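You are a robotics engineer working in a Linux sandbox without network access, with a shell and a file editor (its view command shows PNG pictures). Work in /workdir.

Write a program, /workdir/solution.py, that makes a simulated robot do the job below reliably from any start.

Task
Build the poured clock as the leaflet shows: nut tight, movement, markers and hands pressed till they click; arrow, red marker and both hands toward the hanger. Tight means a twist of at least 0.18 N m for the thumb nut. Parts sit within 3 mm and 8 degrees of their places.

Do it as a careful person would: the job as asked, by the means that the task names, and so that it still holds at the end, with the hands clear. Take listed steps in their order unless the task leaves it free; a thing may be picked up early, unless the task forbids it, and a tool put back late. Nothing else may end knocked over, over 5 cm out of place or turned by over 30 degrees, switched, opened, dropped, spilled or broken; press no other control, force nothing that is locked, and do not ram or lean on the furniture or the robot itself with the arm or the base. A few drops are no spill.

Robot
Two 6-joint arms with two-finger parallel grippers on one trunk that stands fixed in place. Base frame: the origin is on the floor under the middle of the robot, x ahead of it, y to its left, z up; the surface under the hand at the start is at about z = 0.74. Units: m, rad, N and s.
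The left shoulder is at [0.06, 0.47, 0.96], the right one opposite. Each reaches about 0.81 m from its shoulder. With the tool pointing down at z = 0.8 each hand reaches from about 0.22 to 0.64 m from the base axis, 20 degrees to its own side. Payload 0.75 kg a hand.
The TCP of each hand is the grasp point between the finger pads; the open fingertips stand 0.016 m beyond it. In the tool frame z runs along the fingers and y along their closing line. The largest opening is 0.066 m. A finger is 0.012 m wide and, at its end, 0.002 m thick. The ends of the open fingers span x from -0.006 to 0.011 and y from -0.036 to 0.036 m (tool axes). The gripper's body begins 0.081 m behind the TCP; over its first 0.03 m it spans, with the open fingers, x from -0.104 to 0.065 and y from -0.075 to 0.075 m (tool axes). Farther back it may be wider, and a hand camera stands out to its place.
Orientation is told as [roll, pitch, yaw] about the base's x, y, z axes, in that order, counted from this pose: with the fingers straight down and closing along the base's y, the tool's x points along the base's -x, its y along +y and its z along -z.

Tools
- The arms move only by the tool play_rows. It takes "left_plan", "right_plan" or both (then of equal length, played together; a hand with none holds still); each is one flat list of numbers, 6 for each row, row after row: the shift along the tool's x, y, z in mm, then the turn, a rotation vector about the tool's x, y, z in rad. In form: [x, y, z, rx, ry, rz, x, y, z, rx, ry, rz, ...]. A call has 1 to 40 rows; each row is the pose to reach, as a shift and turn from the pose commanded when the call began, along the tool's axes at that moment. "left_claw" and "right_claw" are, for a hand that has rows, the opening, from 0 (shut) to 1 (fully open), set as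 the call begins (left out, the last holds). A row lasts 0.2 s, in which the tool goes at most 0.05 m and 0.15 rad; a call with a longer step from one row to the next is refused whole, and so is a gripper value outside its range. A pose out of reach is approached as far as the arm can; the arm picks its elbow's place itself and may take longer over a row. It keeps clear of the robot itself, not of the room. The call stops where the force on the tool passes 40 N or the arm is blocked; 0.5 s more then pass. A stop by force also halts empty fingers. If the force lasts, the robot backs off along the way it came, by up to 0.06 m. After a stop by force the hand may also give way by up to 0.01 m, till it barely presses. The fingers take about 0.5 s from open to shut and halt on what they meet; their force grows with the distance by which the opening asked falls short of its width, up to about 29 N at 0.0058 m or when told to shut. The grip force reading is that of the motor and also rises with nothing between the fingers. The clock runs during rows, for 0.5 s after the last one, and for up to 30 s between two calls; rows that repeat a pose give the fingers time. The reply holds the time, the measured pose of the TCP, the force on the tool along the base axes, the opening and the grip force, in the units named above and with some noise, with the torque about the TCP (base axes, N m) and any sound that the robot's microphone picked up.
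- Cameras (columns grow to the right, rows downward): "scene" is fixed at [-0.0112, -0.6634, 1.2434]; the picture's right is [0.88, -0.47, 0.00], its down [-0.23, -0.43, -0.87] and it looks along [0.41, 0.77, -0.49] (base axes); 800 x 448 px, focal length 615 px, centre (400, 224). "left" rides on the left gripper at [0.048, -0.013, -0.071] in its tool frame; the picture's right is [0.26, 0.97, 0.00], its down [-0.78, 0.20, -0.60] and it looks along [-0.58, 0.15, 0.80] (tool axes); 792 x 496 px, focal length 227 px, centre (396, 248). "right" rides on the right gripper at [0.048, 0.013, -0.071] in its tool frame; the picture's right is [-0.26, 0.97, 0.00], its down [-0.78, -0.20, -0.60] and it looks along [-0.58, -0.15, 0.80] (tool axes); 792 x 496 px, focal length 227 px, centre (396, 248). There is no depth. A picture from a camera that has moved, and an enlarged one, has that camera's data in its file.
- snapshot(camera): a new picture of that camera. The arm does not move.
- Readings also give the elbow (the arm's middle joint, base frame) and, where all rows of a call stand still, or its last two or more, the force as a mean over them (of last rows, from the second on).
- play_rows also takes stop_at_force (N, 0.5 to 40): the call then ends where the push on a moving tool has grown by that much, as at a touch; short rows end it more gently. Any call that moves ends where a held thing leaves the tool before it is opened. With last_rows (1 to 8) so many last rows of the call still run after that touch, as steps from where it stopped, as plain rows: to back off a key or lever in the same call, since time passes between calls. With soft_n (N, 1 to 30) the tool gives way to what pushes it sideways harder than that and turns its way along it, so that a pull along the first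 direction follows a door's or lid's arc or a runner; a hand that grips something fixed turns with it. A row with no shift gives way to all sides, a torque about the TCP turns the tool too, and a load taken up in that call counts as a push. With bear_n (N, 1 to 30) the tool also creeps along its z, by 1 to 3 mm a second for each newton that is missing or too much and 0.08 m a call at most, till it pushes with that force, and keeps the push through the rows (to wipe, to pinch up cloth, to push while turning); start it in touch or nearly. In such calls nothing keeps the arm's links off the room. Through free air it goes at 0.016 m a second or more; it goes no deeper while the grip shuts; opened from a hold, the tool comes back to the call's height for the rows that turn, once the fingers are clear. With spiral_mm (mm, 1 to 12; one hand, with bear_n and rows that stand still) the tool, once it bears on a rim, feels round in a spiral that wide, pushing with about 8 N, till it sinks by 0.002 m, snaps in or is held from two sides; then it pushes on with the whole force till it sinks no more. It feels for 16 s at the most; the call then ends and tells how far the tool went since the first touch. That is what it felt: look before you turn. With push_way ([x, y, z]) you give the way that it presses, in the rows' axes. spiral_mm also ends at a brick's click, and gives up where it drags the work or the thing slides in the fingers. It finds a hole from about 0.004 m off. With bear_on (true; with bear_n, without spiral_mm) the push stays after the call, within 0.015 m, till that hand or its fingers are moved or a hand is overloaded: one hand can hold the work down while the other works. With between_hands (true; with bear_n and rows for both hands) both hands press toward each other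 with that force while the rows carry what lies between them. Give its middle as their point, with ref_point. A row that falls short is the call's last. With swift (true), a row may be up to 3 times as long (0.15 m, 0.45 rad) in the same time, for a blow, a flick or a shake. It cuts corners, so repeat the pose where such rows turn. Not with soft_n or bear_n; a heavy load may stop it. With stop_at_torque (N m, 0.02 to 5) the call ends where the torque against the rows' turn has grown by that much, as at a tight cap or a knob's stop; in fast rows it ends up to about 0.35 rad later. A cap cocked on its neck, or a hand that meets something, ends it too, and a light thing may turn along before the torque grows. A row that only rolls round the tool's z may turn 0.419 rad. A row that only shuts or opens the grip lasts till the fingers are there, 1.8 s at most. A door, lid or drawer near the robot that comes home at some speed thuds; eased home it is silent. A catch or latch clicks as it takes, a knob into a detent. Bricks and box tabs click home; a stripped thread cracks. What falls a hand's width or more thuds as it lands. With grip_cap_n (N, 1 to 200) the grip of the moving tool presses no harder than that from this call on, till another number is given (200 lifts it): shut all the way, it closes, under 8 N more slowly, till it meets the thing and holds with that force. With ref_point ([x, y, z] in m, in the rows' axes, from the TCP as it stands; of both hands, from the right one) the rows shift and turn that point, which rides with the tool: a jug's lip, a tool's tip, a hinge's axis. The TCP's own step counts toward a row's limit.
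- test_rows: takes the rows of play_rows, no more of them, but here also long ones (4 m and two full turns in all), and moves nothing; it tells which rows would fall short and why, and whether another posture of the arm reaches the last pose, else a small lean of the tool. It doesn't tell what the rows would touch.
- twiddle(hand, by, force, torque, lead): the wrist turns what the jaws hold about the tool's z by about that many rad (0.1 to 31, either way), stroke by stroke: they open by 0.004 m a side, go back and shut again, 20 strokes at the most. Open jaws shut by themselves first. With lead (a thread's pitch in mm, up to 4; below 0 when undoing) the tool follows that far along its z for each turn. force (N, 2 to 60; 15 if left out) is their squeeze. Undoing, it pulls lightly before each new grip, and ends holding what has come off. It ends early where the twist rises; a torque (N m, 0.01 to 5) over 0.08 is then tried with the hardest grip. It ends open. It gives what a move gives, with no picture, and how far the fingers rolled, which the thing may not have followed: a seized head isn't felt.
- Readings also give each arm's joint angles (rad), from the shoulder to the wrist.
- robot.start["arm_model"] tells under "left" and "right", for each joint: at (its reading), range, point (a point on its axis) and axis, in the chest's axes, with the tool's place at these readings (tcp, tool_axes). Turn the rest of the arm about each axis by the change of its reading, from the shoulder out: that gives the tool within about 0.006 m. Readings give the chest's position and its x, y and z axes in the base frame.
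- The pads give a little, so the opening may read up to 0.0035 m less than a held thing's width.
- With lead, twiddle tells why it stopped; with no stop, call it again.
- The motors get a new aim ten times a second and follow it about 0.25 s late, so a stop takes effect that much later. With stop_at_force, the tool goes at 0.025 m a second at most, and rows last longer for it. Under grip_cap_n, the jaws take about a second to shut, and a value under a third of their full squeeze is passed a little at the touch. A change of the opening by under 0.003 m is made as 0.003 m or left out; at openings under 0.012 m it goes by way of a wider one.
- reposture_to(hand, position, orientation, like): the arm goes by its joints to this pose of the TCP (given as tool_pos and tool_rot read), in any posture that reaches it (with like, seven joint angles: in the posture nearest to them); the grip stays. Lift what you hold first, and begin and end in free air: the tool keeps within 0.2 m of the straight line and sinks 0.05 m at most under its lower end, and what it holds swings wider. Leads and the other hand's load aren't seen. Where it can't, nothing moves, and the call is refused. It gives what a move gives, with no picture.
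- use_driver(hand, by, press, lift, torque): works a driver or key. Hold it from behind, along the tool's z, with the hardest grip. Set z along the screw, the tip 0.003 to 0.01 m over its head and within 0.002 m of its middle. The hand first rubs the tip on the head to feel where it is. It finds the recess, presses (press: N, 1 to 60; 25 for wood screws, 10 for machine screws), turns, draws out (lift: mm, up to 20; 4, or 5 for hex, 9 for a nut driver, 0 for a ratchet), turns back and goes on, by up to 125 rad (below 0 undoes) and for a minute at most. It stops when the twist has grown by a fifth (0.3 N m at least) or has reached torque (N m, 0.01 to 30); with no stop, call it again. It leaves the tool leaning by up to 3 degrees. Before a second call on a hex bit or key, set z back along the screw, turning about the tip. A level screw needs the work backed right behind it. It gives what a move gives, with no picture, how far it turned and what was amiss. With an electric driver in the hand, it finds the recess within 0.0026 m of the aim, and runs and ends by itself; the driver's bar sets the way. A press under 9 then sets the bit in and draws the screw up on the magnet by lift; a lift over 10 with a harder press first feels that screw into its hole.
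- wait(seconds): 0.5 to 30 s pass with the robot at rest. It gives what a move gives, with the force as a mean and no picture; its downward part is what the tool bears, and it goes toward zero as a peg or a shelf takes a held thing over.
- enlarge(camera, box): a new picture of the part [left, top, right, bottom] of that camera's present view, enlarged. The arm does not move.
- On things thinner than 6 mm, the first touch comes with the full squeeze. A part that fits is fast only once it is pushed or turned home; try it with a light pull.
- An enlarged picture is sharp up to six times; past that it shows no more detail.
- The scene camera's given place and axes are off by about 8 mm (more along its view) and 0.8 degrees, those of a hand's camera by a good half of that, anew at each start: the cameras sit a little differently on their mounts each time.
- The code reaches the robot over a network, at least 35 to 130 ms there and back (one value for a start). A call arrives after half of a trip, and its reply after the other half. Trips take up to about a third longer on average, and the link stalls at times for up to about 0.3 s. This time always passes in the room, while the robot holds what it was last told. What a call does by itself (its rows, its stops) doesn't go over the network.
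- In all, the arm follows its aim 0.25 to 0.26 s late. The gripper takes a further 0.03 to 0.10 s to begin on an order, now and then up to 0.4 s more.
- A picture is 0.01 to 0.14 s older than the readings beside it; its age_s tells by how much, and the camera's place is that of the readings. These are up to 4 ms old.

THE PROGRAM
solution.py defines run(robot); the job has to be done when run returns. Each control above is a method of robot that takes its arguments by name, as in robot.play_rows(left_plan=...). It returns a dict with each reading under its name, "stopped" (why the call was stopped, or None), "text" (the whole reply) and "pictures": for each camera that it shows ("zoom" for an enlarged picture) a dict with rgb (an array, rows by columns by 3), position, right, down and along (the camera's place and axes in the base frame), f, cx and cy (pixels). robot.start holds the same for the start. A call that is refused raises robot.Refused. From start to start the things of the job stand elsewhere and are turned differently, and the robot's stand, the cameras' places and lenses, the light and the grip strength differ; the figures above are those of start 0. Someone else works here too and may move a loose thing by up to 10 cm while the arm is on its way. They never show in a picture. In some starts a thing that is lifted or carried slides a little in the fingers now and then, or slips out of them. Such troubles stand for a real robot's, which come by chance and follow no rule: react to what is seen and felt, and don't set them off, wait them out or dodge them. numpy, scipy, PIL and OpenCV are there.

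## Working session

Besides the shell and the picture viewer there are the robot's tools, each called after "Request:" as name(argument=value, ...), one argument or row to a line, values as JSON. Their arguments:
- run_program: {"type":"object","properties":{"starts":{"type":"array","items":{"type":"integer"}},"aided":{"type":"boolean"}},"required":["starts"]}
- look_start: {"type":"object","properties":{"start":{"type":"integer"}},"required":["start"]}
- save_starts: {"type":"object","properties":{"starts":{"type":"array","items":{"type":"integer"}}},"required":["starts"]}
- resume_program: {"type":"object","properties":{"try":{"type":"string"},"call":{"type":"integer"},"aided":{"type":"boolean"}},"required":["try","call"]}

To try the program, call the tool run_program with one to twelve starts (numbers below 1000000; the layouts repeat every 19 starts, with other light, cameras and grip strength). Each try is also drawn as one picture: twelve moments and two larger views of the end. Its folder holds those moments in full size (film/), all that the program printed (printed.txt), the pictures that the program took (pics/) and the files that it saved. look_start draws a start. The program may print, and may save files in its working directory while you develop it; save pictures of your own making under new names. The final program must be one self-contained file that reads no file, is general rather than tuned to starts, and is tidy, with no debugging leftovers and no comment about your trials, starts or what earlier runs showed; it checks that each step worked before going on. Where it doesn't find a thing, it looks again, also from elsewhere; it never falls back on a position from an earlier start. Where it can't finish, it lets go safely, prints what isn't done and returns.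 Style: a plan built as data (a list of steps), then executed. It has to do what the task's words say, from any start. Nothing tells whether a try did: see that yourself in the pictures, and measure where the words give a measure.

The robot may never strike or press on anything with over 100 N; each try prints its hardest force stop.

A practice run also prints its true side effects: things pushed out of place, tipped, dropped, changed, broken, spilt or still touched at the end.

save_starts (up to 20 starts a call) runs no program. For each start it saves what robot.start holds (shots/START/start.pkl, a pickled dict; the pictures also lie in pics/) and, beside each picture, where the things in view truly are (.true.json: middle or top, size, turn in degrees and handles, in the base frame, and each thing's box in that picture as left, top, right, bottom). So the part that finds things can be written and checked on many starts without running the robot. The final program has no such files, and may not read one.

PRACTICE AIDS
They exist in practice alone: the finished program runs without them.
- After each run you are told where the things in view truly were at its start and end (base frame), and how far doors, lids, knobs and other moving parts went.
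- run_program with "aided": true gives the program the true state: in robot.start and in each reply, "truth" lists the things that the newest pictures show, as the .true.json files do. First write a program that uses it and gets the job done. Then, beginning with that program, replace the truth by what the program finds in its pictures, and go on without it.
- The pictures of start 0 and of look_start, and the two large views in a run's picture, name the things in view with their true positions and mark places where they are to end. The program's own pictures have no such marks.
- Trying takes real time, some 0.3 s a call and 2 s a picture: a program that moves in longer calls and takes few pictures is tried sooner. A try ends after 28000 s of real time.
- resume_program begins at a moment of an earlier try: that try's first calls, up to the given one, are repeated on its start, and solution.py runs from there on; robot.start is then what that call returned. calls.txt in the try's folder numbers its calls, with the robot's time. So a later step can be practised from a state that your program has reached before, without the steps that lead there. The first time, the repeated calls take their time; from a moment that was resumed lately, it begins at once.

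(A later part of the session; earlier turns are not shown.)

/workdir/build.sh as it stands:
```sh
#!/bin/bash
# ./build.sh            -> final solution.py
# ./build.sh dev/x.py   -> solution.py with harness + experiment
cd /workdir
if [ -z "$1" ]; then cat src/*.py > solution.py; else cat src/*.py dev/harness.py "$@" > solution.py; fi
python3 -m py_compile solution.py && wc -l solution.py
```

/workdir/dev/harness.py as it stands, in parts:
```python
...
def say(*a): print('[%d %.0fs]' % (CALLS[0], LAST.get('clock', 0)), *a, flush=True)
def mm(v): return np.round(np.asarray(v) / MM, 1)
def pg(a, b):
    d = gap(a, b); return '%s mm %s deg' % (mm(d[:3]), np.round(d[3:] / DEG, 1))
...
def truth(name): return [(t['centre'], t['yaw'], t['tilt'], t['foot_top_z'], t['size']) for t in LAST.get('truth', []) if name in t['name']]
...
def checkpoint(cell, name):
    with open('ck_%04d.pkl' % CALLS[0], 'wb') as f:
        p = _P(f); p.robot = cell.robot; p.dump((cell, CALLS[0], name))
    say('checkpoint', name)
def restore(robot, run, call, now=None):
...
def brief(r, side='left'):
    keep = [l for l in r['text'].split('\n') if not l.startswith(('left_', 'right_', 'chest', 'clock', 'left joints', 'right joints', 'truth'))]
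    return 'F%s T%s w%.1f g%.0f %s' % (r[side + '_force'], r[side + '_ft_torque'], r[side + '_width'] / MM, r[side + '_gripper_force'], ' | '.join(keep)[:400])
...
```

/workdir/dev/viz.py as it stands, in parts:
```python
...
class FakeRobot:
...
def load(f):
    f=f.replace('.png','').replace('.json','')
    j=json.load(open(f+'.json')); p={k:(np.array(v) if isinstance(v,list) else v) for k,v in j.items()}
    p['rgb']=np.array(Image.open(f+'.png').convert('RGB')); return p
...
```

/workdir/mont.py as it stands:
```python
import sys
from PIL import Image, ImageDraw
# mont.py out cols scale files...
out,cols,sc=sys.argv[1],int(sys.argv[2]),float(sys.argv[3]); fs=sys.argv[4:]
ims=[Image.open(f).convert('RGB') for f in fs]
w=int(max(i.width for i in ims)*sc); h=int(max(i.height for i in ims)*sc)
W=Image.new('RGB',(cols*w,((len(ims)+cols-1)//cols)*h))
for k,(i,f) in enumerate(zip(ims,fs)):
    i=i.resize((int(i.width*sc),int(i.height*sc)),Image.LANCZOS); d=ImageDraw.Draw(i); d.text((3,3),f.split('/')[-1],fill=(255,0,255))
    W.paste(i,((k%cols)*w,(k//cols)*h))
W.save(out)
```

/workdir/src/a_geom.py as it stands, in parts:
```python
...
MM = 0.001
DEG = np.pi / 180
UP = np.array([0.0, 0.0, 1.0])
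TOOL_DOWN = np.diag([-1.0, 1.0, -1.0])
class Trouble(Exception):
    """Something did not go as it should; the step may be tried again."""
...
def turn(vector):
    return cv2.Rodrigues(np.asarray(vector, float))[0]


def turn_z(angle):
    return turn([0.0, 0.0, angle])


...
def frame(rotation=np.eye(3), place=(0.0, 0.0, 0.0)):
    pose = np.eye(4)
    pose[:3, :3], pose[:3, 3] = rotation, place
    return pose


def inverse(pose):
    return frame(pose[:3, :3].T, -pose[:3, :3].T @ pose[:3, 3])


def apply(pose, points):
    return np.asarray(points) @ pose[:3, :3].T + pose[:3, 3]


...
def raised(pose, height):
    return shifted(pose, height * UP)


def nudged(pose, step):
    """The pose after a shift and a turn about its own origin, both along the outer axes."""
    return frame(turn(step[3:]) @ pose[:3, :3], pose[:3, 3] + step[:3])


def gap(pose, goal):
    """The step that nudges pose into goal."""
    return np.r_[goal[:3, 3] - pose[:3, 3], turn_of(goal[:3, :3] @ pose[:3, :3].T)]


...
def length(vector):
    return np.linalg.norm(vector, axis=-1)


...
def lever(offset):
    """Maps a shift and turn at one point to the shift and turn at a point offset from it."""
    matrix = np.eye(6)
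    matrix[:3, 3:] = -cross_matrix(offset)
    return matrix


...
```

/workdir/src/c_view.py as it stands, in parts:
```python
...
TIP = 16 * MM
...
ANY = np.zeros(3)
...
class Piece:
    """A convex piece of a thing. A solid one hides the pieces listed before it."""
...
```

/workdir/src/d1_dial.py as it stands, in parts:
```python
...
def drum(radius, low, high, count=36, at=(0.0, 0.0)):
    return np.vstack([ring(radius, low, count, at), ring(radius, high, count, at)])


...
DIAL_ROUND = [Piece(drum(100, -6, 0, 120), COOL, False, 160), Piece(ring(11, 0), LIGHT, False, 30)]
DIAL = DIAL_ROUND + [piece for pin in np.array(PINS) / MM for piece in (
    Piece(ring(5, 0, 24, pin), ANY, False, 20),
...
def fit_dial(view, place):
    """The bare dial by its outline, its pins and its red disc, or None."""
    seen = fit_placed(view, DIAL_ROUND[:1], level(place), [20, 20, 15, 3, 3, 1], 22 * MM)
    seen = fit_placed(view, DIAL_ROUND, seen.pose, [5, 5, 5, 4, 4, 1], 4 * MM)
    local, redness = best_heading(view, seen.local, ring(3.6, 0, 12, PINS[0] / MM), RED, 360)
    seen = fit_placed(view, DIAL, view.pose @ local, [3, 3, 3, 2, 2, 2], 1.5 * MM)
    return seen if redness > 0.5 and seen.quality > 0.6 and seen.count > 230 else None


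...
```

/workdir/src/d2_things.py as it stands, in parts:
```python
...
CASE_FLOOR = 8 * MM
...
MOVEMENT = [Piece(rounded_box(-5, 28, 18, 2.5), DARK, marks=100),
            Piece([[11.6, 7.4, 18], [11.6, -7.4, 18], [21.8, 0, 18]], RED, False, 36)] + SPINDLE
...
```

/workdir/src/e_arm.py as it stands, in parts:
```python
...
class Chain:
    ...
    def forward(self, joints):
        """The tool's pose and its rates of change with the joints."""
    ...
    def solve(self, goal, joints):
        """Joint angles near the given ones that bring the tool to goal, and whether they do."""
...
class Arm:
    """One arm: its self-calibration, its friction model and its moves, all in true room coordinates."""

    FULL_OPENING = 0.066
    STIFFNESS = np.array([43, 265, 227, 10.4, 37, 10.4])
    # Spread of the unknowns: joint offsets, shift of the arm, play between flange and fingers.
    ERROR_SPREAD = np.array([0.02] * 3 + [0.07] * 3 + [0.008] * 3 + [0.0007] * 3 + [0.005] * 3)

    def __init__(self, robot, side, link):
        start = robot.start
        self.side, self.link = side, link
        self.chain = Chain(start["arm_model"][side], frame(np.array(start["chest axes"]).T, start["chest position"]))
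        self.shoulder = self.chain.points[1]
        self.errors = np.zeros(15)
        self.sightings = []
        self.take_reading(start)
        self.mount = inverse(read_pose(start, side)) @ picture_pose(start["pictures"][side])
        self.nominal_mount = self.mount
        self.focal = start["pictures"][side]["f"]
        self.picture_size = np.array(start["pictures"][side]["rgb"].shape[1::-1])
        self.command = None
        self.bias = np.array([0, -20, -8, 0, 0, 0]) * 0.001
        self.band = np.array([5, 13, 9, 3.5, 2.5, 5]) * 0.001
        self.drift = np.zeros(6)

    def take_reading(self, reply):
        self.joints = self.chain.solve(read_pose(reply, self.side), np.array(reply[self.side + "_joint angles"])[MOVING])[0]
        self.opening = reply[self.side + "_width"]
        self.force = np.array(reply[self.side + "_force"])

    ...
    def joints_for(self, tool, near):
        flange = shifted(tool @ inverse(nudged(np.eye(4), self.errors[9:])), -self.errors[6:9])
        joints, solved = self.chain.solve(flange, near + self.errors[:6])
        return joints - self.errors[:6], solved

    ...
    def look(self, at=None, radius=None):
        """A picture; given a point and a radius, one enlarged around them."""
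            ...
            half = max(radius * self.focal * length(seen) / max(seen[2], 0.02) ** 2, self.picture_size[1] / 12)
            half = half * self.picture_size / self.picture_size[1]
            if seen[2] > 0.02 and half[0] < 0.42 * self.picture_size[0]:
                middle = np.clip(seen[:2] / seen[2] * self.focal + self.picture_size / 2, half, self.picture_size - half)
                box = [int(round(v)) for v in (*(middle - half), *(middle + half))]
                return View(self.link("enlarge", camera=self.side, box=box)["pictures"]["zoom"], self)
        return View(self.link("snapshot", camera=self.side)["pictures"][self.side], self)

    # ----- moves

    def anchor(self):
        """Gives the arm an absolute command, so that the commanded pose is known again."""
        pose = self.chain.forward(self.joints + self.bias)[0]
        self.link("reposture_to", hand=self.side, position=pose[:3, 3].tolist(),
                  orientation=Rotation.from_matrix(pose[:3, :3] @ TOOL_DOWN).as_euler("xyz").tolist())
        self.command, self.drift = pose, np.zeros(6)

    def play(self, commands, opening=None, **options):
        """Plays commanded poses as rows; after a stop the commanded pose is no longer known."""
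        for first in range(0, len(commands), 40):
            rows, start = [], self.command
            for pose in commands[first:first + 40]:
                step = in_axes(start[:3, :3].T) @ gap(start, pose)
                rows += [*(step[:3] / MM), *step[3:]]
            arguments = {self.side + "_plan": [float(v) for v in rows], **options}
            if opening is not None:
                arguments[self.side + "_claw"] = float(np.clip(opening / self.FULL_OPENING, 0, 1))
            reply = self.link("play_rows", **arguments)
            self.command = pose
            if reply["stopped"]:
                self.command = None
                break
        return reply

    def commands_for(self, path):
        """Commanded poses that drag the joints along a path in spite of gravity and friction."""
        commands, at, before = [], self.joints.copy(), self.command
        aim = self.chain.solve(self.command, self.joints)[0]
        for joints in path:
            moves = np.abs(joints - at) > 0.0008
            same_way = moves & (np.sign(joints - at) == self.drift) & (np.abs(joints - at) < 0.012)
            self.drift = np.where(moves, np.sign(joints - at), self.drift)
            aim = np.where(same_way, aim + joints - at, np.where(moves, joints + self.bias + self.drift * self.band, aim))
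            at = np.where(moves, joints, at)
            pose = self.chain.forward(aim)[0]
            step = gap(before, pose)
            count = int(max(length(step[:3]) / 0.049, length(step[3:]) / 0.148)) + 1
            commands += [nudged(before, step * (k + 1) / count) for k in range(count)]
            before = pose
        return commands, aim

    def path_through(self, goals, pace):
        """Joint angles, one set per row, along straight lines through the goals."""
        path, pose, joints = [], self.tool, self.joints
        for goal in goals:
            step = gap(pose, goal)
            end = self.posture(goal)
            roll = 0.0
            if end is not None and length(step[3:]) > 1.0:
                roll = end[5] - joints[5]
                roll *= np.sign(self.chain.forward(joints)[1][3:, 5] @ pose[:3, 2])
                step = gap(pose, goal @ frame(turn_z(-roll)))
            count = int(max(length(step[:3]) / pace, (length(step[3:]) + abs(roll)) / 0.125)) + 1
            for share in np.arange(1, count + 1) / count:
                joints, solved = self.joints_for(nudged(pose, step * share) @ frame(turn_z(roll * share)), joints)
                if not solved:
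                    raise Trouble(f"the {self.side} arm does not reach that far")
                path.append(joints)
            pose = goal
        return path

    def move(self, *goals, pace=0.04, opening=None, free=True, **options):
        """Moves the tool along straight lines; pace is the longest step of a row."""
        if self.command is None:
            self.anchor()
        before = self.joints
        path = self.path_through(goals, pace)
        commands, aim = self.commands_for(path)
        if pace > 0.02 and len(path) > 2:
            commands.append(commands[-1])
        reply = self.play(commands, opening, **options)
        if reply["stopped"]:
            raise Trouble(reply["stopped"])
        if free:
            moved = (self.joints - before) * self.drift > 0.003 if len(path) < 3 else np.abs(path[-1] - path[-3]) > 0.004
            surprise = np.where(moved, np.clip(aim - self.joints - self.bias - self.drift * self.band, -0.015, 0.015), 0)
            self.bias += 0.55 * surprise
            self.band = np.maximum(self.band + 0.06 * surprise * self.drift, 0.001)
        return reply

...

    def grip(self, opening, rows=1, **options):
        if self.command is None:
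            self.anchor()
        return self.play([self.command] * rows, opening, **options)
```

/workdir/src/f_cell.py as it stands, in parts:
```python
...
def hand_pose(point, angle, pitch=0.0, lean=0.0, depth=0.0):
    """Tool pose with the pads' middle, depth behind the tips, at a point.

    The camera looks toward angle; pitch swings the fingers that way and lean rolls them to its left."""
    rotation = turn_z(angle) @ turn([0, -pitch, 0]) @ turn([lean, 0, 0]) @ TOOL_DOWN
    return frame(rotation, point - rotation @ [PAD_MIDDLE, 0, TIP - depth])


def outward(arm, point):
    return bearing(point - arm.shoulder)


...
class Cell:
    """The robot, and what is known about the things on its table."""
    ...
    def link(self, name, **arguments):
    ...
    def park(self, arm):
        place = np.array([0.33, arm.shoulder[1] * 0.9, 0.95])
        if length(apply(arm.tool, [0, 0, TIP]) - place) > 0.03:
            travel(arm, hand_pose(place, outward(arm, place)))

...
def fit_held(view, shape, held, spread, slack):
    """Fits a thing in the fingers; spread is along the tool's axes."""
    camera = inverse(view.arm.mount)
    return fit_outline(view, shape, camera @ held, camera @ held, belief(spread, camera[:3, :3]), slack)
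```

```bash
cd /workdir && python3 - <<'E'
import re
s=open('src/e_arm.py').read()
s=s.replace('''    STIFFNESS = np.array([43, 265, 227, 10.4, 37, 10.4])
''','''    STIFFNESS = np.array([43, 265, 227, 10.4, 37, 10.4])
    # Half the width of the band in which friction holds each joint still.
    BAND = np.array([4.5, 12, 10, 3.5, 3.5, 5.5]) * 0.001
''')
s=s.replace('''        self.bias = np.array([0, -20, -8, 0, 0, 0]) * 0.001
        self.band = np.array([5, 13, 9, 3.5, 2.5, 5]) * 0.001
        self.drift = np.zeros(6)
''','''        self.droop = np.array([0, 0.042, 0.035, 0, 0, 0])
        self.wander = np.zeros(6)
''')
a=s.index('    # ----- moves'); b=s.index('    def play(')
s=s[:a]+'''    # ----- moves

    def rates_at(self, joints, point):
        """How a point of the tool shifts and turns with the joints."""
        pose, rates = self.chain.forward(joints + self.errors[:6])
        return lever(pose[:3, :3] @ point) @ rates

    def sag(self, joints):
        """By how much the command must lead each joint to bear the arm's weight."""
        return self.droop * self.rates_at(joints, [0, 0, -0.2])[2]

    def anchor(self):
        """Gives the arm an absolute command, so that the commanded pose is known again."""
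        pose = self.chain.forward(self.joints + self.sag(self.joints))[0]
        self.link("reposture_to", hand=self.side, position=pose[:3, 3].tolist(),
                  orientation=Rotation.from_matrix(pose[:3, :3] @ TOOL_DOWN).as_euler("xyz").tolist())
        self.command, self.wander = pose, np.zeros(6)

'''+s[b:]
a=s.index('    def commands_for('); b=s.index('    def path_through(')
s=s[:a]+'''    def follow(self, path, opening=None, free=True, pause=0, **options):
        """Drags the joints along a path against gravity and friction; those with no way to go rest mid-band.

        The motors' aim wanders as the arm moves; in free air, where the joints end tells by how much."""
        if self.command is None:
            self.anchor()
        start, before, commands = self.joints, self.command, []
        at, side, run, wander = start.copy(), np.zeros(6), np.zeros(6), self.wander
        for joints in path:
            moves = np.abs(joints - at) > 0.0006
            run = np.where(moves, np.abs(joints - at) + run * (np.sign(joints - at) == side), run)
            side, at = np.where(moves, np.sign(joints - at), side), np.where(moves, joints, at)
            aim = at + self.sag(at) + wander + side * self.BAND
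            pose = self.chain.forward(aim)[0]
            step = gap(before, pose)
            count = int(max(length(step[:3]) / 0.049, length(step[3:]) / 0.148)) + 1
            commands += [nudged(before, step * (k + 1) / count) for k in range(count)]
            before, wander = pose, wander * np.exp(-length(step[:3]) / 0.06)
        reply = self.play(commands + [pose] * pause, opening, **options)
        if reply["stopped"]:
            raise Trouble(reply["stopped"])
        if free:
            lead = aim - self.joints - self.sag(self.joints)
            dragged = np.where((side == 0) & (np.abs(self.joints - start) > 0.0015), 0.5 * np.sign(self.joints - start), 0)
            sure = (side != 0) & ((len(path) < 3) | (run > 0.008))
            wander = np.clip(wander, lead - self.BAND, lead + self.BAND)
            wander = np.where(sure, lead - side * self.BAND, wander - dragged * self.BAND * [1, 1, 1, 0, 1, 0])
            if len(path) > 4:
                self.droop += np.where(sure & (self.droop > 0), 0.07 * np.clip(wander, -0.01, 0.01) / -0.4, 0)
        self.wander = wander
        return reply

'''+s[b:]
a=s.index('    def move('); b=s.index('    def grip(')
s=s[:a]+'''    def move(self, *goals, pace=0.04, **options):
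        """Moves the tool along straight lines; pace is the longest step of a row."""
        path = self.path_through(goals, pace)
        return self.follow(path, pause=int(pace > 0.02 and len(path) > 2), **options)

    def creep(self, goal, point, **options):
        """A fine move of a point of the tool by the shoulder and the wrist alone."""
        used = [1, 3, 4, 5]
        rates = self.rates_at(self.joints, point)[:, used]
        miss = gap(self.tool @ frame(place=point), goal @ frame(place=point))
        step = np.zeros(6)
        step[used] = np.linalg.solve(rates[[0, 1, 2, 5]], miss[[0, 1, 2, 5]])
        if abs(step[5]) < 0.008:
            step[5] = 0.0
        return self.follow([self.joints + step], **options)

    def lean(self, pose, force, point):
        """The commanded pose that makes a point of the tool push with a force while it stays at a pose."""
        joints = self.joints_for(pose, self.joints)[0]
        bend = self.rates_at(joints, point)[:3].T @ force / self.STIFFNESS
        return self.chain.forward(joints + self.sag(joints) + self.wander + bend + self.BAND * np.tanh(bend / 0.004))[0]

'''+s[b:]
open('src/e_arm.py','w').write(s)
s=open('src/d1_dial.py').read()
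s=s.replace('''DIAL = DIAL_ROUND + [piece''','''DIAL = [Piece(drum(100, -6, 0, 120), ANY, False, 160), DIAL_ROUND[1]] + [piece''').replace('seen.quality > 0.6 and seen.count > 230','seen.quality > 0.45 and seen.count > 200')
open('src/d1_dial.py','w').write(s)
E
cat > dev/x5.py <<'E'
def experiment(robot):
    cell = Cell(robot); rng = np.random.default_rng(1); P = np.array([0, 0, TIP])
    for arm, base, pitch in ((cell.left, np.array([0.36, 0.08, 0.86]), 0.0), (cell.right, np.array([0.36, 0.02, 0.86]), 0.3)):
        if arm is cell.left: cell.park(cell.right)
        else: cell.park(cell.left)
        for k in range(10):
            spot = base + rng.uniform(-.04, .04, 3) * [1, 1, 0]
            goal = hand_pose(spot, outward(arm, spot) + rng.uniform(-1, 1) * (pitch == 0), pitch)
            err = lambda: str(mm(turn_z(-outward(arm, spot)) @ (apply(arm.tool, P) - apply(goal, P))))
            out = []
            arm.move(raised(goal, 0.05), raised(goal, 0.018)); out.append(err())
            arm.move(raised(goal, 0.009), pace=0.012); out.append(err())
            for h in (5, 2.5, 0):
                arm.creep(raised(goal, h * MM), P); out.append(err())
            t = np.round(gap(arm.tool, goal)[3:] / DEG, 1)
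            arm.creep(raised(goal, 4 * MM), P); out.append('| ' + err())
            arm.creep(raised(goal, 0 * MM), P); out.append(err())
            say(' '.join(out), t)
        say(arm.droop)
    arm = cell.right
    for rows in (1, 8, 1, 8):
        arm.move(hand_pose(np.array([0.33, -0.2, 0.88]), 0.9)); c = arm.chain.solve(arm.command, arm.joints)[0]; out = []
        for k in range(9):
            d = np.array([-12, 0, -16, 0, 16, 0]) * 0.001
            arm.play([arm.chain.forward(c + d * (i + 1) / rows)[0] for i in range(rows)]); c = c + d; out.append((c - arm.joints) * 1e3)
        out = np.array(out)[2:]; say(rows, np.round(out[:, [0, 2, 4]].T, 1), np.diff(out, axis=0).std(0))
E
./build.sh dev/x5.py
```

```text
1311 solution.py
```

Request:
run_program(
  starts=[0],
)

```text
start 0: the program ran to its end; ended at 199 s after 184 calls; force stops 0; side effects: none; picture: runs/014_start0/film.png
truly, at the start (base frame, m): clock case middle [0.391, 0.11, 0.753], turned -78.0 degrees; poured dial middle [0.447, 0.381, 0.792], turned -81.0 degrees; rubber washer middle [0.442, -0.126, 0.754], turned 89.0 degrees; clock movement middle [0.291, 0.356, 0.771], turned -81.0 degrees; thumb nut middle [0.496, -0.149, 0.748], turned -31.0 degrees; twelve marker middle [0.285, -0.224, 0.75], turned 89.0 degrees; hour marker middle [0.334, -0.277, 0.75], turned 89.0 degrees; hour marker middle [0.287, -0.12, 0.75], turned 89.0 degrees; quarter marker middle [0.336, -0.173, 0.75], turned 89.0 degrees; hour marker middle [0.385, -0.226, 0.75], turned 89.0 degrees; hour marker middle [0.284, -0.276, 0.75], turned 89.0 degrees; quarter marker middle [0.387, -0.122, 0.75], turned 89.0 degrees; hour marker middle [0.286, -0.172, 0.75], turned 89.0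 degrees; hour marker middle [0.335, -0.225, 0.75], turned 89.0 degrees; quarter marker middle [0.384, -0.278, 0.75], turned 89.0 degrees; hour marker middle [0.337, -0.121, 0.75], turned 89.0 degrees
truly, at the end (base frame, m): clock case middle [0.391, 0.11, 0.753], turned -78.0 degrees; poured dial middle [0.447, 0.381, 0.792], turned -81.0 degrees; rubber washer middle [0.442, -0.126, 0.754], turned 89.0 degrees; clock movement middle [0.291, 0.356, 0.771], turned -81.0 degrees; thumb nut middle [0.496, -0.149, 0.748], turned -31.0 degrees; twelve marker middle [0.285, -0.224, 0.75], turned 89.0 degrees; hour marker middle [0.334, -0.277, 0.75], turned 89.0 degrees; hour marker middle [0.287, -0.12, 0.75], turned 89.0 degrees; quarter marker middle [0.336, -0.173, 0.75], turned 89.0 degrees; hour marker middle [0.385, -0.226, 0.75], turned 89.0 degrees; hour marker middle [0.284, -0.276, 0.75], turned 89.0 degrees; quarter marker middle [0.387, -0.122, 0.75], turned 89.0 degrees; hour marker middle [0.286, -0.172, 0.75], turned 89.0 degrees; hour marker middle [0.335, -0.225, 0.75], turned 89.0 degrees; quarter marker middle [0.384, -0.278, 0.75], turned 89.0 degrees; hour marker middle [0.337, -0.121, 0.75], turned 89.0 degrees
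 0. ]
[73 76s] [-0.1  1.8 19.4] [-0.7  0.5  7.3] [-0.8  0.5  3.2] [1.1 0.  3.2] [-2.1 -0.3 -0.5] | [2.1 0.5 5.6] [-0.5 -1.1  2.1] [-0.8 -0.8 -0. ]
[73 76s] [0.     0.0386 0.0372 0.     0.     0.    ]
[81 87s] [ 0.5  1.2 20.4] [-2.6  0.6  4.6] [-0.7 -1.1  4.7] [0.8 0.2 6. ] [ 0.3 -0.8 -1.8] | [-1.1  1.2 -0.9] [ 1.3 -1.3  0.7] [0.  0.  0.4]
[88 93s] [ 0.9  0.5 16.3] [ 0.7  0.1 11.4] [0.4 0.2 6.5] [0.8 0.3 3.2] [-1.4 -0.9 -1.5] | [0.8 1.4 4.6] [ 1.4 -0.8  4.6] [ 1.3 -0.4 -0.2]
[95 100s] [-0.6  3.4 19.5] [ 1.  -1.9  8. ] [ 0.8 -1.   6.9] [0.8 1.3 3.1] [-0.  -2.  -0.7] | [-2.1  0.8  1.5] [ 0.5  0.5 -0.3] [ 0.7 -0.7  0.2]
[102 106s] [-0.7 -0.  18.1] [-0.3  0.2  9.3] [2.1 0.7 7. ] [-0.3 -0.4  3.6] [0.1 0.8 0.2] | [-2.3 -0.1 -0.7] [0.6 0.2 0.3] [ 0.5 -0.1 -0.5]
[109 112s] [ 1.  -5.2 17.8] [-0.4  1.7  7.5] [0.  1.5 5. ] [ 1.8 -0.5  5.4] [-2.5  1.  -1.8] | [ 1.3 -0.9  6.1] [-2.   0.2  0.1] [ 1.2 -0.4  0. ]
[116 118s] [-0.  -0.2 20. ] [-0.4  1.1  6.9] [ 0.2 -1.7  5.9] [0.8 1.6 2.4] [-0.4 -1.   0.7] | [-0.4  0.8  3. ] [ 0.7 -0.9  0.5] [ 0.5  0.  -0.2]
[123 124s] [-3.5 -1.  16.7] [ 1.9 -0.3 11.1] [-0.9  0.9  2.6] [ 0.9 -0.4  1.7] [-0.3  1.  -0.6] | [-0.5 -0.8  2.5] [-0.5 -0.6  1.3] [ 0.8 -0.9  0.1]
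[130 130s] [-3.   2.7 15.7] [ 2.  -2.  12.2] [-0.3  0.7  6. ] [ 0.2 -2.1  4. ] [-0.8  1.5 -2.8] | [-2.7 -1.  -3.5] [-0.5  1.2 -1.9] [ 0.4 -1.6  0.5]
[137 136s] [-0.1 -2.1 17.8] [-1.2 -0.1 10.3] [-0.4  0.2  3.2] [ 0.1 -0.9  3. ] [1.3 1.  3.3] | [-1.   0.7  2.6] [ 0.3 -1.4  0.2] [-0.5 -0.4 -0. ]
[144 142s] [-2.9  2.9 16.1] [ 2.8 -1.4 10.6] [-1.3  0.7  4. ] [-0.  -0.6  0.7] [1.3 0.7 1.6] | [-0.3 -0.7  3.5] [ 0.5 -0.8  2.4] [ 0.5 -0.9 -0.3]
[144 142s] [0.     0.0425 0.035  0.     0.     0.    ]
[154 150s] 1 [[ -5.2  -3.2  -8.8  -4.5  -4.9 -11.9  -7.1]
 [-12.9 -11.5 -17.7 -20.2 -28.1 -22.  -22. ]
 [ -3.   -2.7   1.4   0.2  10.7   6.8   5.5]] [4.5861 0.8959 4.6834 1.7837 4.7504 1.7165]
[164 171s] 8 [[ -3.1  -8.   -5.   -4.9  -2.4  -4.   -4.8]
 [-18.3 -12.3 -22.2 -17.1 -12.9 -12.5 -17.1]
 [  4.    1.5  11.    2.    0.6   2.9   4. ]] [2.6661 0.664  5.7699 3.2253 5.5693 3.605 ]
[174 179s] 1 [[ -2.2  -5.2  -3.7  -6.6  -1.5  -6.7  -3.2]
 [-18.6 -20.8 -18.1 -22.4 -16.7 -17.7 -16.9]
 [  1.7   6.    3.3   8.    1.6   5.6   4.8]] [3.742  0.4237 3.3287 2.6632 4.1728 1.1115]
[184 199s] 8 [[ -7.   -5.3  -7.4  -7.8  -3.2  -7.1  -2.9]
 [-15.   -9.7 -16.8 -18.9 -18.9 -14.7 -17.7]
 [  0.4  -1.1   5.8   5.9   5.5   0.5   0. ]] [3.1235 1.2943 4.2198 2.4234 3.5601 1.9056]
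[184 199s] end; real 355 s
```

```bash
cd /workdir && cat > t1.py <<'E'
exec(open('dev/viz.py').read())
L=pickle.load(open('runs/014_start0/log.pkl','rb'))
r=FakeRobot(0); cell=Cell(r); D={}
for side in ('left','right'):
  arm=getattr(cell,side); cmd=None; qprev=None; D[side]=[]
  for n,name,a,rep in L:
    act=False
    if name=='reposture_to' and a['hand']==side:
        cmd=frame(Rotation.from_euler('xyz',a['orientation']).as_matrix()@TOOL_DOWN,a['position']); act=True
    if name=='play_rows' and side+'_plan' in a and cmd is not None:
        row=np.array(a[side+'_plan'][-6:]); cmd=cmd@frame(turn(row[3:]),row[:3]*MM); act=True
    if act:
        arm.take_reading(rep); c=arm.chain.solve(cmd,arm.joints)[0]
        if qprev is not None:
            D[side].append((n,len(a.get(side+'_plan',[]))//6,c-cprev,arm.joints-qprev,c-arm.joints-arm.sag(arm.joints),length((cmd-pcmd)[:3,3])))
            if side=='left' and n<47: print(n,len(a.get(side+'_plan',[]))//6,'L%.1f'%(D[side][-1][5]*1e3),'dc',np.round((c-cprev)*1e3,1),'dq',np.round((arm.joints-qprev)*1e3,1),'lead',np.round(D[side][-1][4]*1e3,1))
        qprev=arm.joints.copy(); cprev=c; pcmd=cmd
pickle.dump(D,open('pics/D.pkl','wb'))
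E
python3 t1.py; head -12 runs/014_start0/printed.txt
```

```text
4 4 L96.1 dc [ -63.4  105.3  146.9    6.5 -253.7  -32.9] dq [ -65.   102.9  125.2    7.1 -251.7  -34.8] lead [ 1.4  2.5 21.5 -0.4 -5.7  2.7]
5 1 L9.9 dc [ 14.9   1.9  24.8  -7.  -26.8  19.1] dq [  9.3   4.3  26.5  -3.5 -28.4  11.5] lead [ 7.  -0.1 19.6 -3.8 -4.1 10.3]
6 1 L5.2 dc [ -4.5   4.9 -10.   -8.3  -4.4  -5.5] dq [ 1.4  0.8  6.6 -9.5 -2.9  4.2] lead [ 1.1  3.9  3.  -2.6 -5.7  0.6]
7 1 L3.3 dc [  1.2   5.5   0.8  -2.2 -12.4   3.8] dq [ 0.4  1.8 -1.9 -1.2 -9.7  0.9] lead [ 2.   7.7  5.8 -3.6 -8.4  3.5]
8 1 L5.7 dc [ 0.2 10.2  2.9 -1.8 -2.6  0.6] dq [-0.6  4.7  1.2 -3.6 -9.8 -1.1] lead [ 2.8 13.3  7.5 -1.8 -1.2  5.3]
9 1 L12.9 dc [ -0.8 -27.7   0.4  10.3  16.4  -1.5] dq [-0.3 -3.2  2.   8.   9.6 -0.6] lead [  2.3 -11.2   5.8   0.4   5.7   4.4]
10 1 L13.5 dc [ -0.7  30.8  -4.5 -11.  -13.6  -1.3] dq [ 0.2  4.2  1.4 -6.2 -4.9  1.8] lead [ 1.4 15.5 -0.  -4.4 -3.   1.3]
11 12 L52.4 dc [   85.7    54.3  -150.     19.     99.4 -1087.6] dq [   86.5    58.9  -166.     14.8   103.3 -1082.2] lead [ 0.5 11.9 16.4 -0.2 -6.9 -4.2]
12 1 L13.4 dc [-13.3   9.3  20.3 -10.5 -27.7  11.7] dq [ -1.8  10.   20.  -12.1 -22.9   8.1] lead [-11.   11.2  16.6   1.3 -11.7  -0.6]
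13 1 L5.8 dc [  4.5   7.3 -10.    9.5  -8.4  -5.5] dq [ -0.5   6.2   0.8   6.5 -13.1  -1.6] lead [-6.  12.2  5.7  4.3 -7.  -4.5]
14 1 L4.0 dc [ 0.1  5.7  0.3 -9.8  8.4 -1.1] dq [-0.   1.1  5.2 -3.  -1.7  2. ] lead [-5.9 16.8  0.8 -2.4  3.  -7.5]
15 1 L3.9 dc [  0.4   6.7  -0.2   3.5 -12.6   2.4] dq [ 0.1 11.9 -0.4 -0.1  0.7 -0.8] lead [ -5.6  11.6   1.    1.2 -10.2  -4.3]
16 1 L18.8 dc [  0.5 -37.   -0.5  -0.2  -1.9  -0.5] dq [ -0.8 -10.    1.   -0.4  -6.3  -0.6] lead [ -4.4 -15.5  -0.4   1.4  -5.7  -4.2]
17 1 L14.6 dc [ 0.6 28.5  1.   5.2 -0.7  0.7] dq [ 0.8  4.  -0.7  5.3 -2.5  1. ] lead [-4.6  9.   1.2  1.3 -3.9 -4.5]
18 4 L36.9 dc [  10.3  112.1 -250.4   -2.1  145.9  258.2] dq [  -0.6  108.1 -263.2    0.2  148.1  243.3] lead [ 6.3 14.4 14.4 -0.9 -6.1 10.3]
19 2 L11.9 dc [  2.6  11.4  19.6   0.6 -26.4   5.3] dq [  1.2  10.1  24.9  -0.  -35.    3.2] lead [ 7.7 15.8  9.  -0.3  2.5 12.4]
20 1 L1.8 dc [ -4.5   6.4 -10.    7.9   3.5  -5.5] dq [ 0.2 12.5 -1.   5.8 10.1  1.9] lead [ 3.   9.7  0.   1.8 -4.1  5. ]
21 1 L14.4 dc [  0.1 -24.8  -0.9  -9.  -13.2   1.7] dq [  0.2   0.1   0.3  -3.4 -17.3  -0.1] lead [  2.9 -15.3  -1.3  -3.8  -0.1   6.8]
22 1 L15.5 dc [-0.5 27.6  0.6  8.  10.3 -1.5] dq [-0.1  0.5 -2.   0.8 11.4  1.7] lead [ 2.6 11.8  1.3  3.4 -1.2  3.6]
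23 1 L14.0 dc [ -0.7 -27.4   3.2  -3.5  -9.5   0.5] dq [ 0.8  0.2 -0.8  0.6 -4.5 -0.4] lead [  1.1 -15.9   5.3  -0.8  -6.2   4.5]
24 1 L14.8 dc [ 0.4 28.3 -1.6 -4.9  3.5 -1.2] dq [-0.9  3.4  1.4 -6.  -2.3 -0.4] lead [ 2.4  9.1  2.3  0.3 -0.3  3.6]
25 5 L67.2 dc [ -49.1 -228.7  355.1    6.5 -123.1 -177. ] dq [ -43.9 -235.   351.6    8.2 -127.3 -173.5] lead [-2.9 12.9  5.4 -1.3  3.9  0.1]
26 1 L8.9 dc [ 10.3  12.9   7.8  -7.5 -17.1  16.1] dq [ -0.2  13.3   9.7 -10.3 -16.8  13.7] lead [ 7.5 12.5  3.4  1.5  3.5  2.5]
27 1 L4.0 dc [ -4.5   7.  -10.   15.   -6.5 -22.4] dq [ -0.5   9.4  -0.3  13.5  -3.9 -16.7] lead [ 3.5 10.2 -6.3  3.   0.9 -3.2]
28 1 L2.9 dc [ -0.7   3.2   0.2 -11.3  -4.7   5.5] dq [ 0.7  4.2 -0.9 -6.7 -1.8 -1.7] lead [ 2.1  9.2 -5.2 -1.7 -2.   4. ]
29 1 L2.8 dc [ 0.6  4.9 -0.6  7.6 -4.1 -1.8] dq [-0.9  3.8 -1.7  1.6 -6.9 -1.6] lead [ 3.6 10.4 -4.1  4.3  0.8  3.8]
30 1 L13.5 dc [ -1.  -30.3   3.5   1.1  15.9  -1.7] dq [ 0.3 -3.7  1.   4.  16.1  0.9] lead [  2.2 -16.3  -1.6   1.5   0.6   1.2]
31 1 L14.3 dc [ -0.2  29.2   1.2 -10.6 -19.4   0.5] dq [ -0.    1.5   0.1  -5.9 -17.3   0.1] lead [ 2.1 11.4 -0.5 -3.2 -1.4  1.6]
32 6 L38.3 dc [  71.9   23.2  -87.8   -2.    71.1 -376.6] dq [  69.5   22.4  -99.    -5.    68.4 -371.7] lead [ 4.5 12.8 11.  -0.2  1.2 -3.3]
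33 1 L9.9 dc [ -4.5  11.7  14.5   6.5 -20.2  12.8] dq [  0.4  12.8  17.3   4.7 -23.4  -0.2] lead [-0.4 11.6  8.1  1.7  4.4  9.6]
34 1 L3.9 dc [  0.4   5.3 -10.  -11.1  -3.9  -5.5] dq [-0.3  5.   0.3 -7.2 -3.2 -0.7] lead [ 0.3 12.  -2.2 -2.2  3.7  4.8]
35 1 L3.3 dc [-0.3  5.3  0.5 10.7 -3.5 -1. ] dq [ 0.2  5.6 -0.1  0.9 -0.6  5.9] lead [-0.2 11.7 -1.7  7.5  0.8 -2. ]
36 1 L2.5 dc [ 0.2  4.9  0.   2.3 -5.1  5.5] dq [-0.3  5.5  1.3  6.2 -2.7  1.4] lead [ 0.4 11.2 -2.9  3.5 -1.7  2. ]
37 1 L16.1 dc [ -0.3 -33.5   1.3 -10.1   3.5   1.3] dq [ 0.5 -9.1 -1.5 -8.1  1.1  2.4] lead [ -0.5 -13.2  -0.1   1.5   0.7   1. ]
38 1 L15.8 dc [ 0.5 32.6 -1.  10.8 -6.1  1.6] dq [-0.4  6.8 -1.1  9.1 -2.6 -0.6] lead [ 0.4 12.6 -0.   3.2 -2.8  3.1]
39 14 L55.7 dc [ -80.6  101.4 -230.8   -8.2  130.6 1426.1] dq [ -74.9   93.7 -226.4   -6.6  121.  1427. ] lead [-5.3 21.7 -4.   1.6  6.7  2.3]
40 1 L10.3 dc [ -0.8  19.1   0.8   6.6 -14.  -14.8] dq [ -0.9  21.3   0.1   6.3 -11.   -2.4] lead [ -5.2  19.7  -3.4   1.8   3.8 -10.1]
41 1 L3.4 dc [  4.5   5.4 -10.   -8.4  -4.9   5.5] dq [-0.5  8.6 -0.9 -5.9 -3.1 -3.9] lead [ -0.3  16.5 -12.5  -0.7   2.   -0.7]
42 1 L2.5 dc [-0.4  2.1 -0.1 12.6 -3.  -3.7] dq [ 0.6  3.2 -3.   5.5 -2.5  0.1] lead [-1.3 15.5 -9.6  6.4  1.5 -4.5]
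43 1 L4.6 dc [ 0.6  5.4  2.5 -8.4  7.7  0.3] dq [ 0.3  1.6  1.  -0.7  1.8 -1.5] lead [-1.  19.3 -8.1 -1.3  7.3 -2.7]
44 1 L14.5 dc [  0.4 -28.4   1.5  -1.4   1.2  -1.2] dq [-0.4  0.5 -1.3 -4.2  6.4 -1.3] lead [-0.2 -9.7 -5.3  1.5  2.1 -2.6]
45 1 L14.5 dc [ -0.3  27.4   0.1  10.8 -14.3  -0.5] dq [-0.3  3.7 -3.3 11.8 -9.5  0.6] lead [-0.2 14.  -1.9  0.5 -2.7 -3.7]
46 14 L44.7 dc [  -67.6   -86.5   106.3   -14.    -16.1 -1398.7] dq [  -62.8   -91.3   106.3   -14.8   -27.5 -1396.8] lead [-5.  18.  -1.8  1.3  8.7 -5.6]
[10 10s] [ 2.4  2.  16.7] [-0.5 -1.6  7.3] [-2.1 -0.4  5.1] [ 0.4 -0.4  4.8] [1.7 0.6 2.3] | [-0.8 -0.8  3.2] [-0.6  0.3  0.9] [-0.2  0.8  0.2]
[17 17s] [ 1.  -2.8 19.2] [-1.1  0.5  8.6] [ 0.8 -0.6  5.3] [-0.5  0.1  3.3] [-1.7  0.  -2.4] | [0.3 0.5 2.2] [ 0.6 -1.   0.4] [-0.9 -0.3 -0.2]
[24 23s] [ 0.8  1.6 21. ] [0.5 0.9 8.4] [-2.6 -0.4  2.1] [1.1 0.2 1.9] [-0.9  0.1  2.2] | [ 0.3 -0.4  2.3] [0.1 1.3 0.1] [-0.4 -0.5 -0.2]
[31 30s] [-0.1 -0.6 17.2] [-0.8  1.6  8.3] [-0.7 -0.9  4. ] [-0.4  0.1  2.3] [1.3 0.2 1. ] | [-2.2 -0.7  2.5] [1.4 0.5 1.7] [-0.1 -0.3  0.4]
[38 36s] [ 1.2  0.3 18.7] [-0.4 -0.8  7.6] [-0.2  0.7  5.1] [-0.6  0.5  2.4] [-1.  -0.6 -0.6] | [0.1 0.8 4.2] [ 0.4 -0.9  1.2] [-0.5 -0.5 -0.3]
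[45 44s] [-1.1  0.6 18.9] [-0.6 -0.3  7.8] [-0.5  1.2  3.6] [ 0.7 -0.3  2.8] [-0.2 -0.3  1.7] | [-1.2  0.8  1.8] [ 1.4 -1.5  0.8] [-0.5 -0.4  0.2]
[52 52s] [-0.6  1.  17. ] [-0.9 -0.1  7.1] [ 1.  -1.2  4.1] [-0.8 -0.3  4.3] [-1.1 -0.3 -2.3] | [-2.2  1.2  4. ] [ 1.9 -0.7  1.7] [-0.9 -0.9 -0. ]
[59 59s] [ 0.2 -0.  18.6] [-0.4  0.3  8.7] [ 1.5 -0.8  5.6] [-1.2  0.8  2. ] [-1.4 -0.2 -3.1] | [-1.1  0.4  4.3] [ 3.  -0.1  1.7] [-0.7 -0.7  0.1]
[66 67s] [-0.6  0.3 18. ] [-0.3 -0.5  8.9] [-0.9  0.6  3.6] [0.3 0.8 3. ] [ 2.6 -1.1  1.4] | [-0.1  0.5  3.2] [-0.7  0.   0.3] [ 0.3 -0.3  0. ]
[73 76s] [-0.1  1.8 19.4] [-0.7  0.5  7.3] [-0.8  0.5  3.2] [1.1 0.  3.2] [-2.1 -0.3 -0.5] | [2.1 0.5 5.6] [-0.5 -1.1  2.1] [-0.8 -0.8 -0. ]
[73 76s] [0.     0.0386 0.0372 0.     0.     0.    ]
[81 87s] [ 0.5  1.2 20.4] [-2.6  0.6  4.6] [-0.7 -1.1  4.7] [0.8 0.2 6. ] [ 0.3 -0.8 -1.8] | [-1.1  1.2 -0.9] [ 1.3 -1.3  0.7] [0.  0.  0.4]
```

```bash
cd /workdir && python3 - <<'E'
s=open('src/e_arm.py').read()
s=s.replace("np.array([4.5, 12, 10, 3.5, 3.5, 5.5])","np.array([4.5, 12, 10, 2.2, 2, 4])")
s=s.replace('''            wander = np.clip(wander, lead - self.BAND, lead + self.BAND)
            wander = np.where(sure, lead - side * self.BAND, wander - dragged * self.BAND * [1, 1, 1, 0, 1, 0])
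''','''            seen = np.clip(wander, lead - self.BAND, lead + self.BAND) - dragged * self.BAND * [1, 1, 1, 0, 0, 0]
            wander = wander + 0.6 * (np.where(sure, lead - side * self.BAND, seen) - wander)
''').replace("0.07 * np.clip(wander, -0.01, 0.01) / -0.4","-0.25 * np.clip(wander, -0.006, 0.006)")
a=s.index('    def creep('); b=s.index('    def lean(')
s=s[:a]+'''    def line_up(self, goal, point, height, tolerance=0.55 * MM):
        """Hovers where lowering the shoulder alone brings a point of the tool to its place at the goal.

        The wrist does the fine steering; the big joints rest mid-band, where they hold still."""
        for last_try in range(-4, 1):
            rates = self.rates_at(self.joints, point)
            miss = gap(self.tool @ frame(place=point), goal @ frame(place=point))
            step = np.zeros(6)
            step[[1, 3, 4, 5]] = np.linalg.solve(rates[np.ix_([0, 1, 2, 5], [1, 3, 4, 5])], miss[[0, 1, 2, 5]])
            aside = length(rates[:2, 3:5] @ step[3:5])
            low = -miss[2] - height
            if aside < tolerance and abs(miss[5]) < 0.7 * DEG and -0.5 * height < low < 6 * MM or last_try == 0:
                return aside
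            if aside > 4.5 * MM or length(miss[3:5]) > 2.5 * DEG:
                step = self.joints_for(goal, self.joints)[0] - self.joints
            step[1] = 0.0 if -0.3 * height < low < 3 * MM and aside < 4.5 * MM else step[1] + height / rates[2, 1]
            step[5] *= abs(step[5]) > 0.006
            self.follow([self.joints + step])

    def lower(self, goal, point, beyond=0.0, **options):
        """Lowers a point of the tool to its height at the goal, or beyond, by the shoulder alone."""
        drop = apply(goal, point)[2] - beyond - apply(self.tool, point)[2]
        step = np.eye(6)[1] * drop / self.rates_at(self.joints, point)[2, 1]
        return self.follow([self.joints + step / 2, self.joints + step], free=False, **options)

'''+s[b:]
open('src/e_arm.py','w').write(s)
E
cat > dev/x6.py <<'E'
def experiment(robot):
    cell = restore(robot, '013_start0', 58); arm = cell.left; held = cell.held
    for a in cell.arms: a.droop = np.array([0, 0.042, 0.035, 0, 0, 0]); a.wander = np.zeros(6)
    seat = lambda: raised(cell.case, CASE_FLOOR)
    point = apply(held, [-0.005, 0, 0])
    for k in range(5):
        goal = raised(seat(), 5.5 * MM) @ inverse(held)
        a = arm.line_up(goal, point, 4 * MM); say('aside', mm(a), pg(seat(), arm.tool @ held))
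        r = arm.lower(goal, point, 5 * MM); say(pg(seat(), arm.tool @ held), brief(r), truth('movement'))
        v = arm.look(); s = fit_held(v, MOVEMENT, held, [2, 2, 2, 2, 2, 3], 3 * MM); say('in hand', pg(held, s.in_hand), s.quality)
        if (arm.tool @ held)[2, 3] - seat()[2, 3] < 3.5 * MM: break
    goal = arm.tool
    for f in (5, 10, 15, 20, 25, 30):
        r = arm.play([arm.lean(goal, -f * UP, point)] * 2); say(f, pg(seat(), arm.tool @ held), brief(r), truth('movement'))
    v = arm.look(); s = fit_held(v, MOVEMENT, held, [2, 2, 2, 2, 2, 3], 3 * MM); say('in hand', pg(held, s.in_hand), s.quality, truth('movement'))
    r = arm.play([arm.lean(arm.tool, 0 * UP, point)] * 2); arm.grip(0.066); arm.move(raised(arm.tool, 0.06)); arm.look(); say(truth('movement'))
    checkpoint(cell, 'in')
E
./build.sh dev/x6.py
```

```text
1316 solution.py
```

Request:
resume_program(
  try="013_start0",
  call=58,
  aided=true,
)

```text
start 0: the program ran to its end; ended at 81 s after 15 calls; force stops 0; side effects: none; picture: runs/015_start0/film.png
truly, at the start (base frame, m): clock case middle [0.391, 0.11, 0.753], turned -78.0 degrees; poured dial middle [0.447, 0.381, 0.792], turned -81.0 degrees; rubber washer middle [0.442, -0.126, 0.754], turned 89.0 degrees; clock movement middle [0.291, 0.356, 0.771], turned -81.0 degrees; thumb nut middle [0.496, -0.149, 0.748], turned -31.0 degrees; twelve marker middle [0.285, -0.224, 0.75], turned 89.0 degrees; hour marker middle [0.334, -0.277, 0.75], turned 89.0 degrees; hour marker middle [0.287, -0.12, 0.75], turned 89.0 degrees; quarter marker middle [0.336, -0.173, 0.75], turned 89.0 degrees; hour marker middle [0.385, -0.226, 0.75], turned 89.0 degrees; hour marker middle [0.284, -0.276, 0.75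], turned 89.0 degrees; quarter marker middle [0.387, -0.122, 0.75], turned 89.0 degrees; hour marker middle [0.286, -0.172, 0.75], turned 89.0 degrees; hour marker middle [0.335, -0.225, 0.75], turned 89.0 degrees; quarter marker middle [0.384, -0.278, 0.75], turned 89.0 degrees; hour marker middle [0.337, -0.121, 0.75], turned 89.0 degrees
truly, at the end (base frame, m): clock case middle [0.364, 0.075, 0.753], turned -65.0 degrees; poured dial middle [0.447, 0.381, 0.792], turned -81.0 degrees; rubber washer middle [0.442, -0.126, 0.754], turned 89.0 degrees; clock movement middle [0.338, 0.063, 0.775], turned -65.0 degrees; thumb nut middle [0.496, -0.149, 0.748], turned -31.0 degrees; twelve marker middle [0.285, -0.224, 0.75], turned 89.0 degrees; hour marker middle [0.334, -0.277, 0.75], turned 89.0 degrees; hour marker middle [0.287, -0.12, 0.75], turned 89.0 degrees; quarter marker middle [0.336, -0.173, 0.75], turned 89.0 degrees; hour marker middle [0.385, -0.226, 0.75], turned 89.0 degrees; hour marker middle [0.284, -0.276, 0.75], turned 89.0 degrees; quarter marker middle [0.387, -0.122, 0.75], turned 89.0 degrees; hour marker middle [0.286, -0.172, 0.75], turned 89.0 degrees; hour marker middle [0.335, -0.225, 0.75], turned 89.0 degrees; quarter marker middle [0.384, -0.278, 0.75], turned 89.0 degrees; hour marker middle [0.337, -0.121, 0.75], turned 89.0 degrees
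[60 72s] aside 0.5 [ 1.3 -1.8  9.8] mm [-0.7 -0.2  0. ] deg
[61 73s] [-0.8  1.3  2.3] mm [ 0.1  0.4 -0.1] deg F[-1.6, 1.0, 3.0] T[0.1, -0.01, 0.03] w55.1 g29  [([0.339, 0.061, 0.778], -65.0, 1, [0.751, 0.805], [0.056, 0.056, 0.054])]
[62 73s] in hand [ 0.1  0.  -0.1] mm [-0.1  0.  -0.1] deg 0.8114285714285714
[63 74s] 5 [-1.4  2.8 -0.1] mm [ 0.2  0.4 -0. ] deg F[4.2, -5.9, 3.9] T[-0.22, 0.01, 0.01] w55.1 g29  [([0.338, 0.062, 0.776], -65.0, 1, [0.749, 0.803], [0.056, 0.056, 0.054])]
[64 75s] 10 [-1.5  2.9 -0.3] mm [ 0.2  0.4 -0. ] deg F[1.2, -1.8, 9.5] T[-0.41, -0.09, 0.01] w55.1 g29  [([0.338, 0.062, 0.776], -65.0, 1, [0.749, 0.803], [0.056, 0.056, 0.054])]
[65 76s] 15 [-1.5  2.9 -0.4] mm [ 0.2  0.4 -0. ] deg F[3.1, -5.8, 13.5] T[-0.03, 0.01, 0.1] w55.1 g29  [([0.338, 0.062, 0.776], -65.0, 1, [0.749, 0.803], [0.056, 0.056, 0.054])]
[66 77s] 20 [-1.4  2.5 -1.6] mm [ 0.   0.3 -0. ] deg F[4.6, -9.1, 16.9] T[-0.24, 0.16, 0.04] w55.1 g29 heard: snap [([0.338, 0.062, 0.775], -65.0, 0, [0.748, 0.802], [0.056, 0.056, 0.054])]
[67 78s] 25 [-1.4  2.6 -1.7] mm [ 0.   0.3 -0. ] deg F[5.7, -9.7, 22.0] T[-0.19, 0.15, 0.12] w54.8 g29  [([0.338, 0.062, 0.775], -65.0, 0, [0.748, 0.802], [0.056, 0.056, 0.054])]
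[68 79s] 30 [-1.6  2.6 -1.7] mm [-0.   0.4 -0.1] deg F[-0.5, -0.4, 25.6] T[-0.46, -0.1, 0.05] w55.1 g29  [([0.338, 0.062, 0.775], -65.0, 0, [0.748, 0.802], [0.056, 0.056, 0.054])]
[69 79s] in hand [ 0.  -0.  -0.1] mm [ 0.1  0.2 -0.2] deg 0.8793103448275862 [([0.338, 0.062, 0.775], -65.0, 0, [0.748, 0.802], [0.056, 0.056, 0.054])]
[73 81s] [([0.338, 0.063, 0.775], -65.0, 0, [0.748, 0.802], [0.056, 0.056, 0.054])]
[73 81s] checkpoint in
[73 81s] end; real 31 s
```

```bash
cd /workdir && python3 - <<'E'
import pickle
L=pickle.load(open('runs/015_start0/log.pkl','rb'))
for n,name,a,r in L:
    if n==66: print({k:v for k,v in r.items() if k not in('truth',)})
E
python3 mont.py pics/m.png 2 0.9 runs/015_start0/pics/*left.png runs/013_start0/pics/025_left.png; ls runs/015_start0/pics
```

```text
{'stopped': None, 'text': "clock: 76.7\nleft_tool_pos: [0.3376, 0.0553, 0.7718]\nleft_tool_rot: [-0.042, -0.047, 0.497]\nleft_force: [4.6, -9.1, 16.9]\nleft_ft_torque: [-0.24, 0.16, 0.04]\nleft_width: 0.0551\nleft_gripper_force: 29.0\nleft_joint angles: [0.998, 0.73, 0.0, 1.454, -0.054, 0.913, 1.525]\nleft_elbow: [0.1919, 0.265, 1.1442]\nright_tool_pos: [0.327, -0.428, 0.9651]\nright_tool_rot: [0.007, 0.006, 0.171]\nright_force: [-0.1, -0.5, -0.1]\nright_ft_torque: [-0.04, 0.02, -0.05]\nright_width: 0.0661\nright_gripper_force: 0.1\nright_joint angles: [0.152, -0.23, 0.0, 2.145, 0.007, 1.236, -0.021]\nright_elbow: [0.05, -0.472, 1.266]\nleft joints allow a turn about the tool's z of: [4.538, -1.396]\nchest position: [-0.0001, 0.0001, 0.96]\nchest axes: [[1.0, 0.0, 0.0001], [0.0, 1.0, 0.0001], [-0.0001, -0.0001, 1.0]]\nheard: snap", 'clock': 76.7, 'left_tool_pos': [0.3376, 0.0553, 0.7718], 'left_tool_rot': [-0.042, -0.047, 0.497], 'left_force': [4.6, -9.1, 16.9], 'left_ft_torque': [-0.24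, 0.16, 0.04], 'left_width': 0.0551, 'left_gripper_force': 29.0, 'left_joint angles': [0.998, 0.73, 0.0, 1.454, -0.054, 0.913, 1.525], 'left_elbow': [0.1919, 0.265, 1.1442], 'right_tool_pos': [0.327, -0.428, 0.9651], 'right_tool_rot': [0.007, 0.006, 0.171], 'right_force': [-0.1, -0.5, -0.1], 'right_ft_torque': [-0.04, 0.02, -0.05], 'right_width': 0.0661, 'right_gripper_force': 0.1, 'right_joint angles': [0.152, -0.23, 0.0, 2.145, 0.007, 1.236, -0.021], 'right_elbow': [0.05, -0.472, 1.266], "left joints allow a turn about the tool's z of": [4.538, -1.396], 'chest position': [-0.0001, 0.0001, 0.96], 'chest axes': [[1.0, 0.0, 0.0001], [0.0, 1.0, 0.0001], [-0.0001, -0.0001, 1.0]], 'heard': 'snap'}
075_left.json
075_left.png
083_left.json
083_left.png
087_left.json
087_left.png
```

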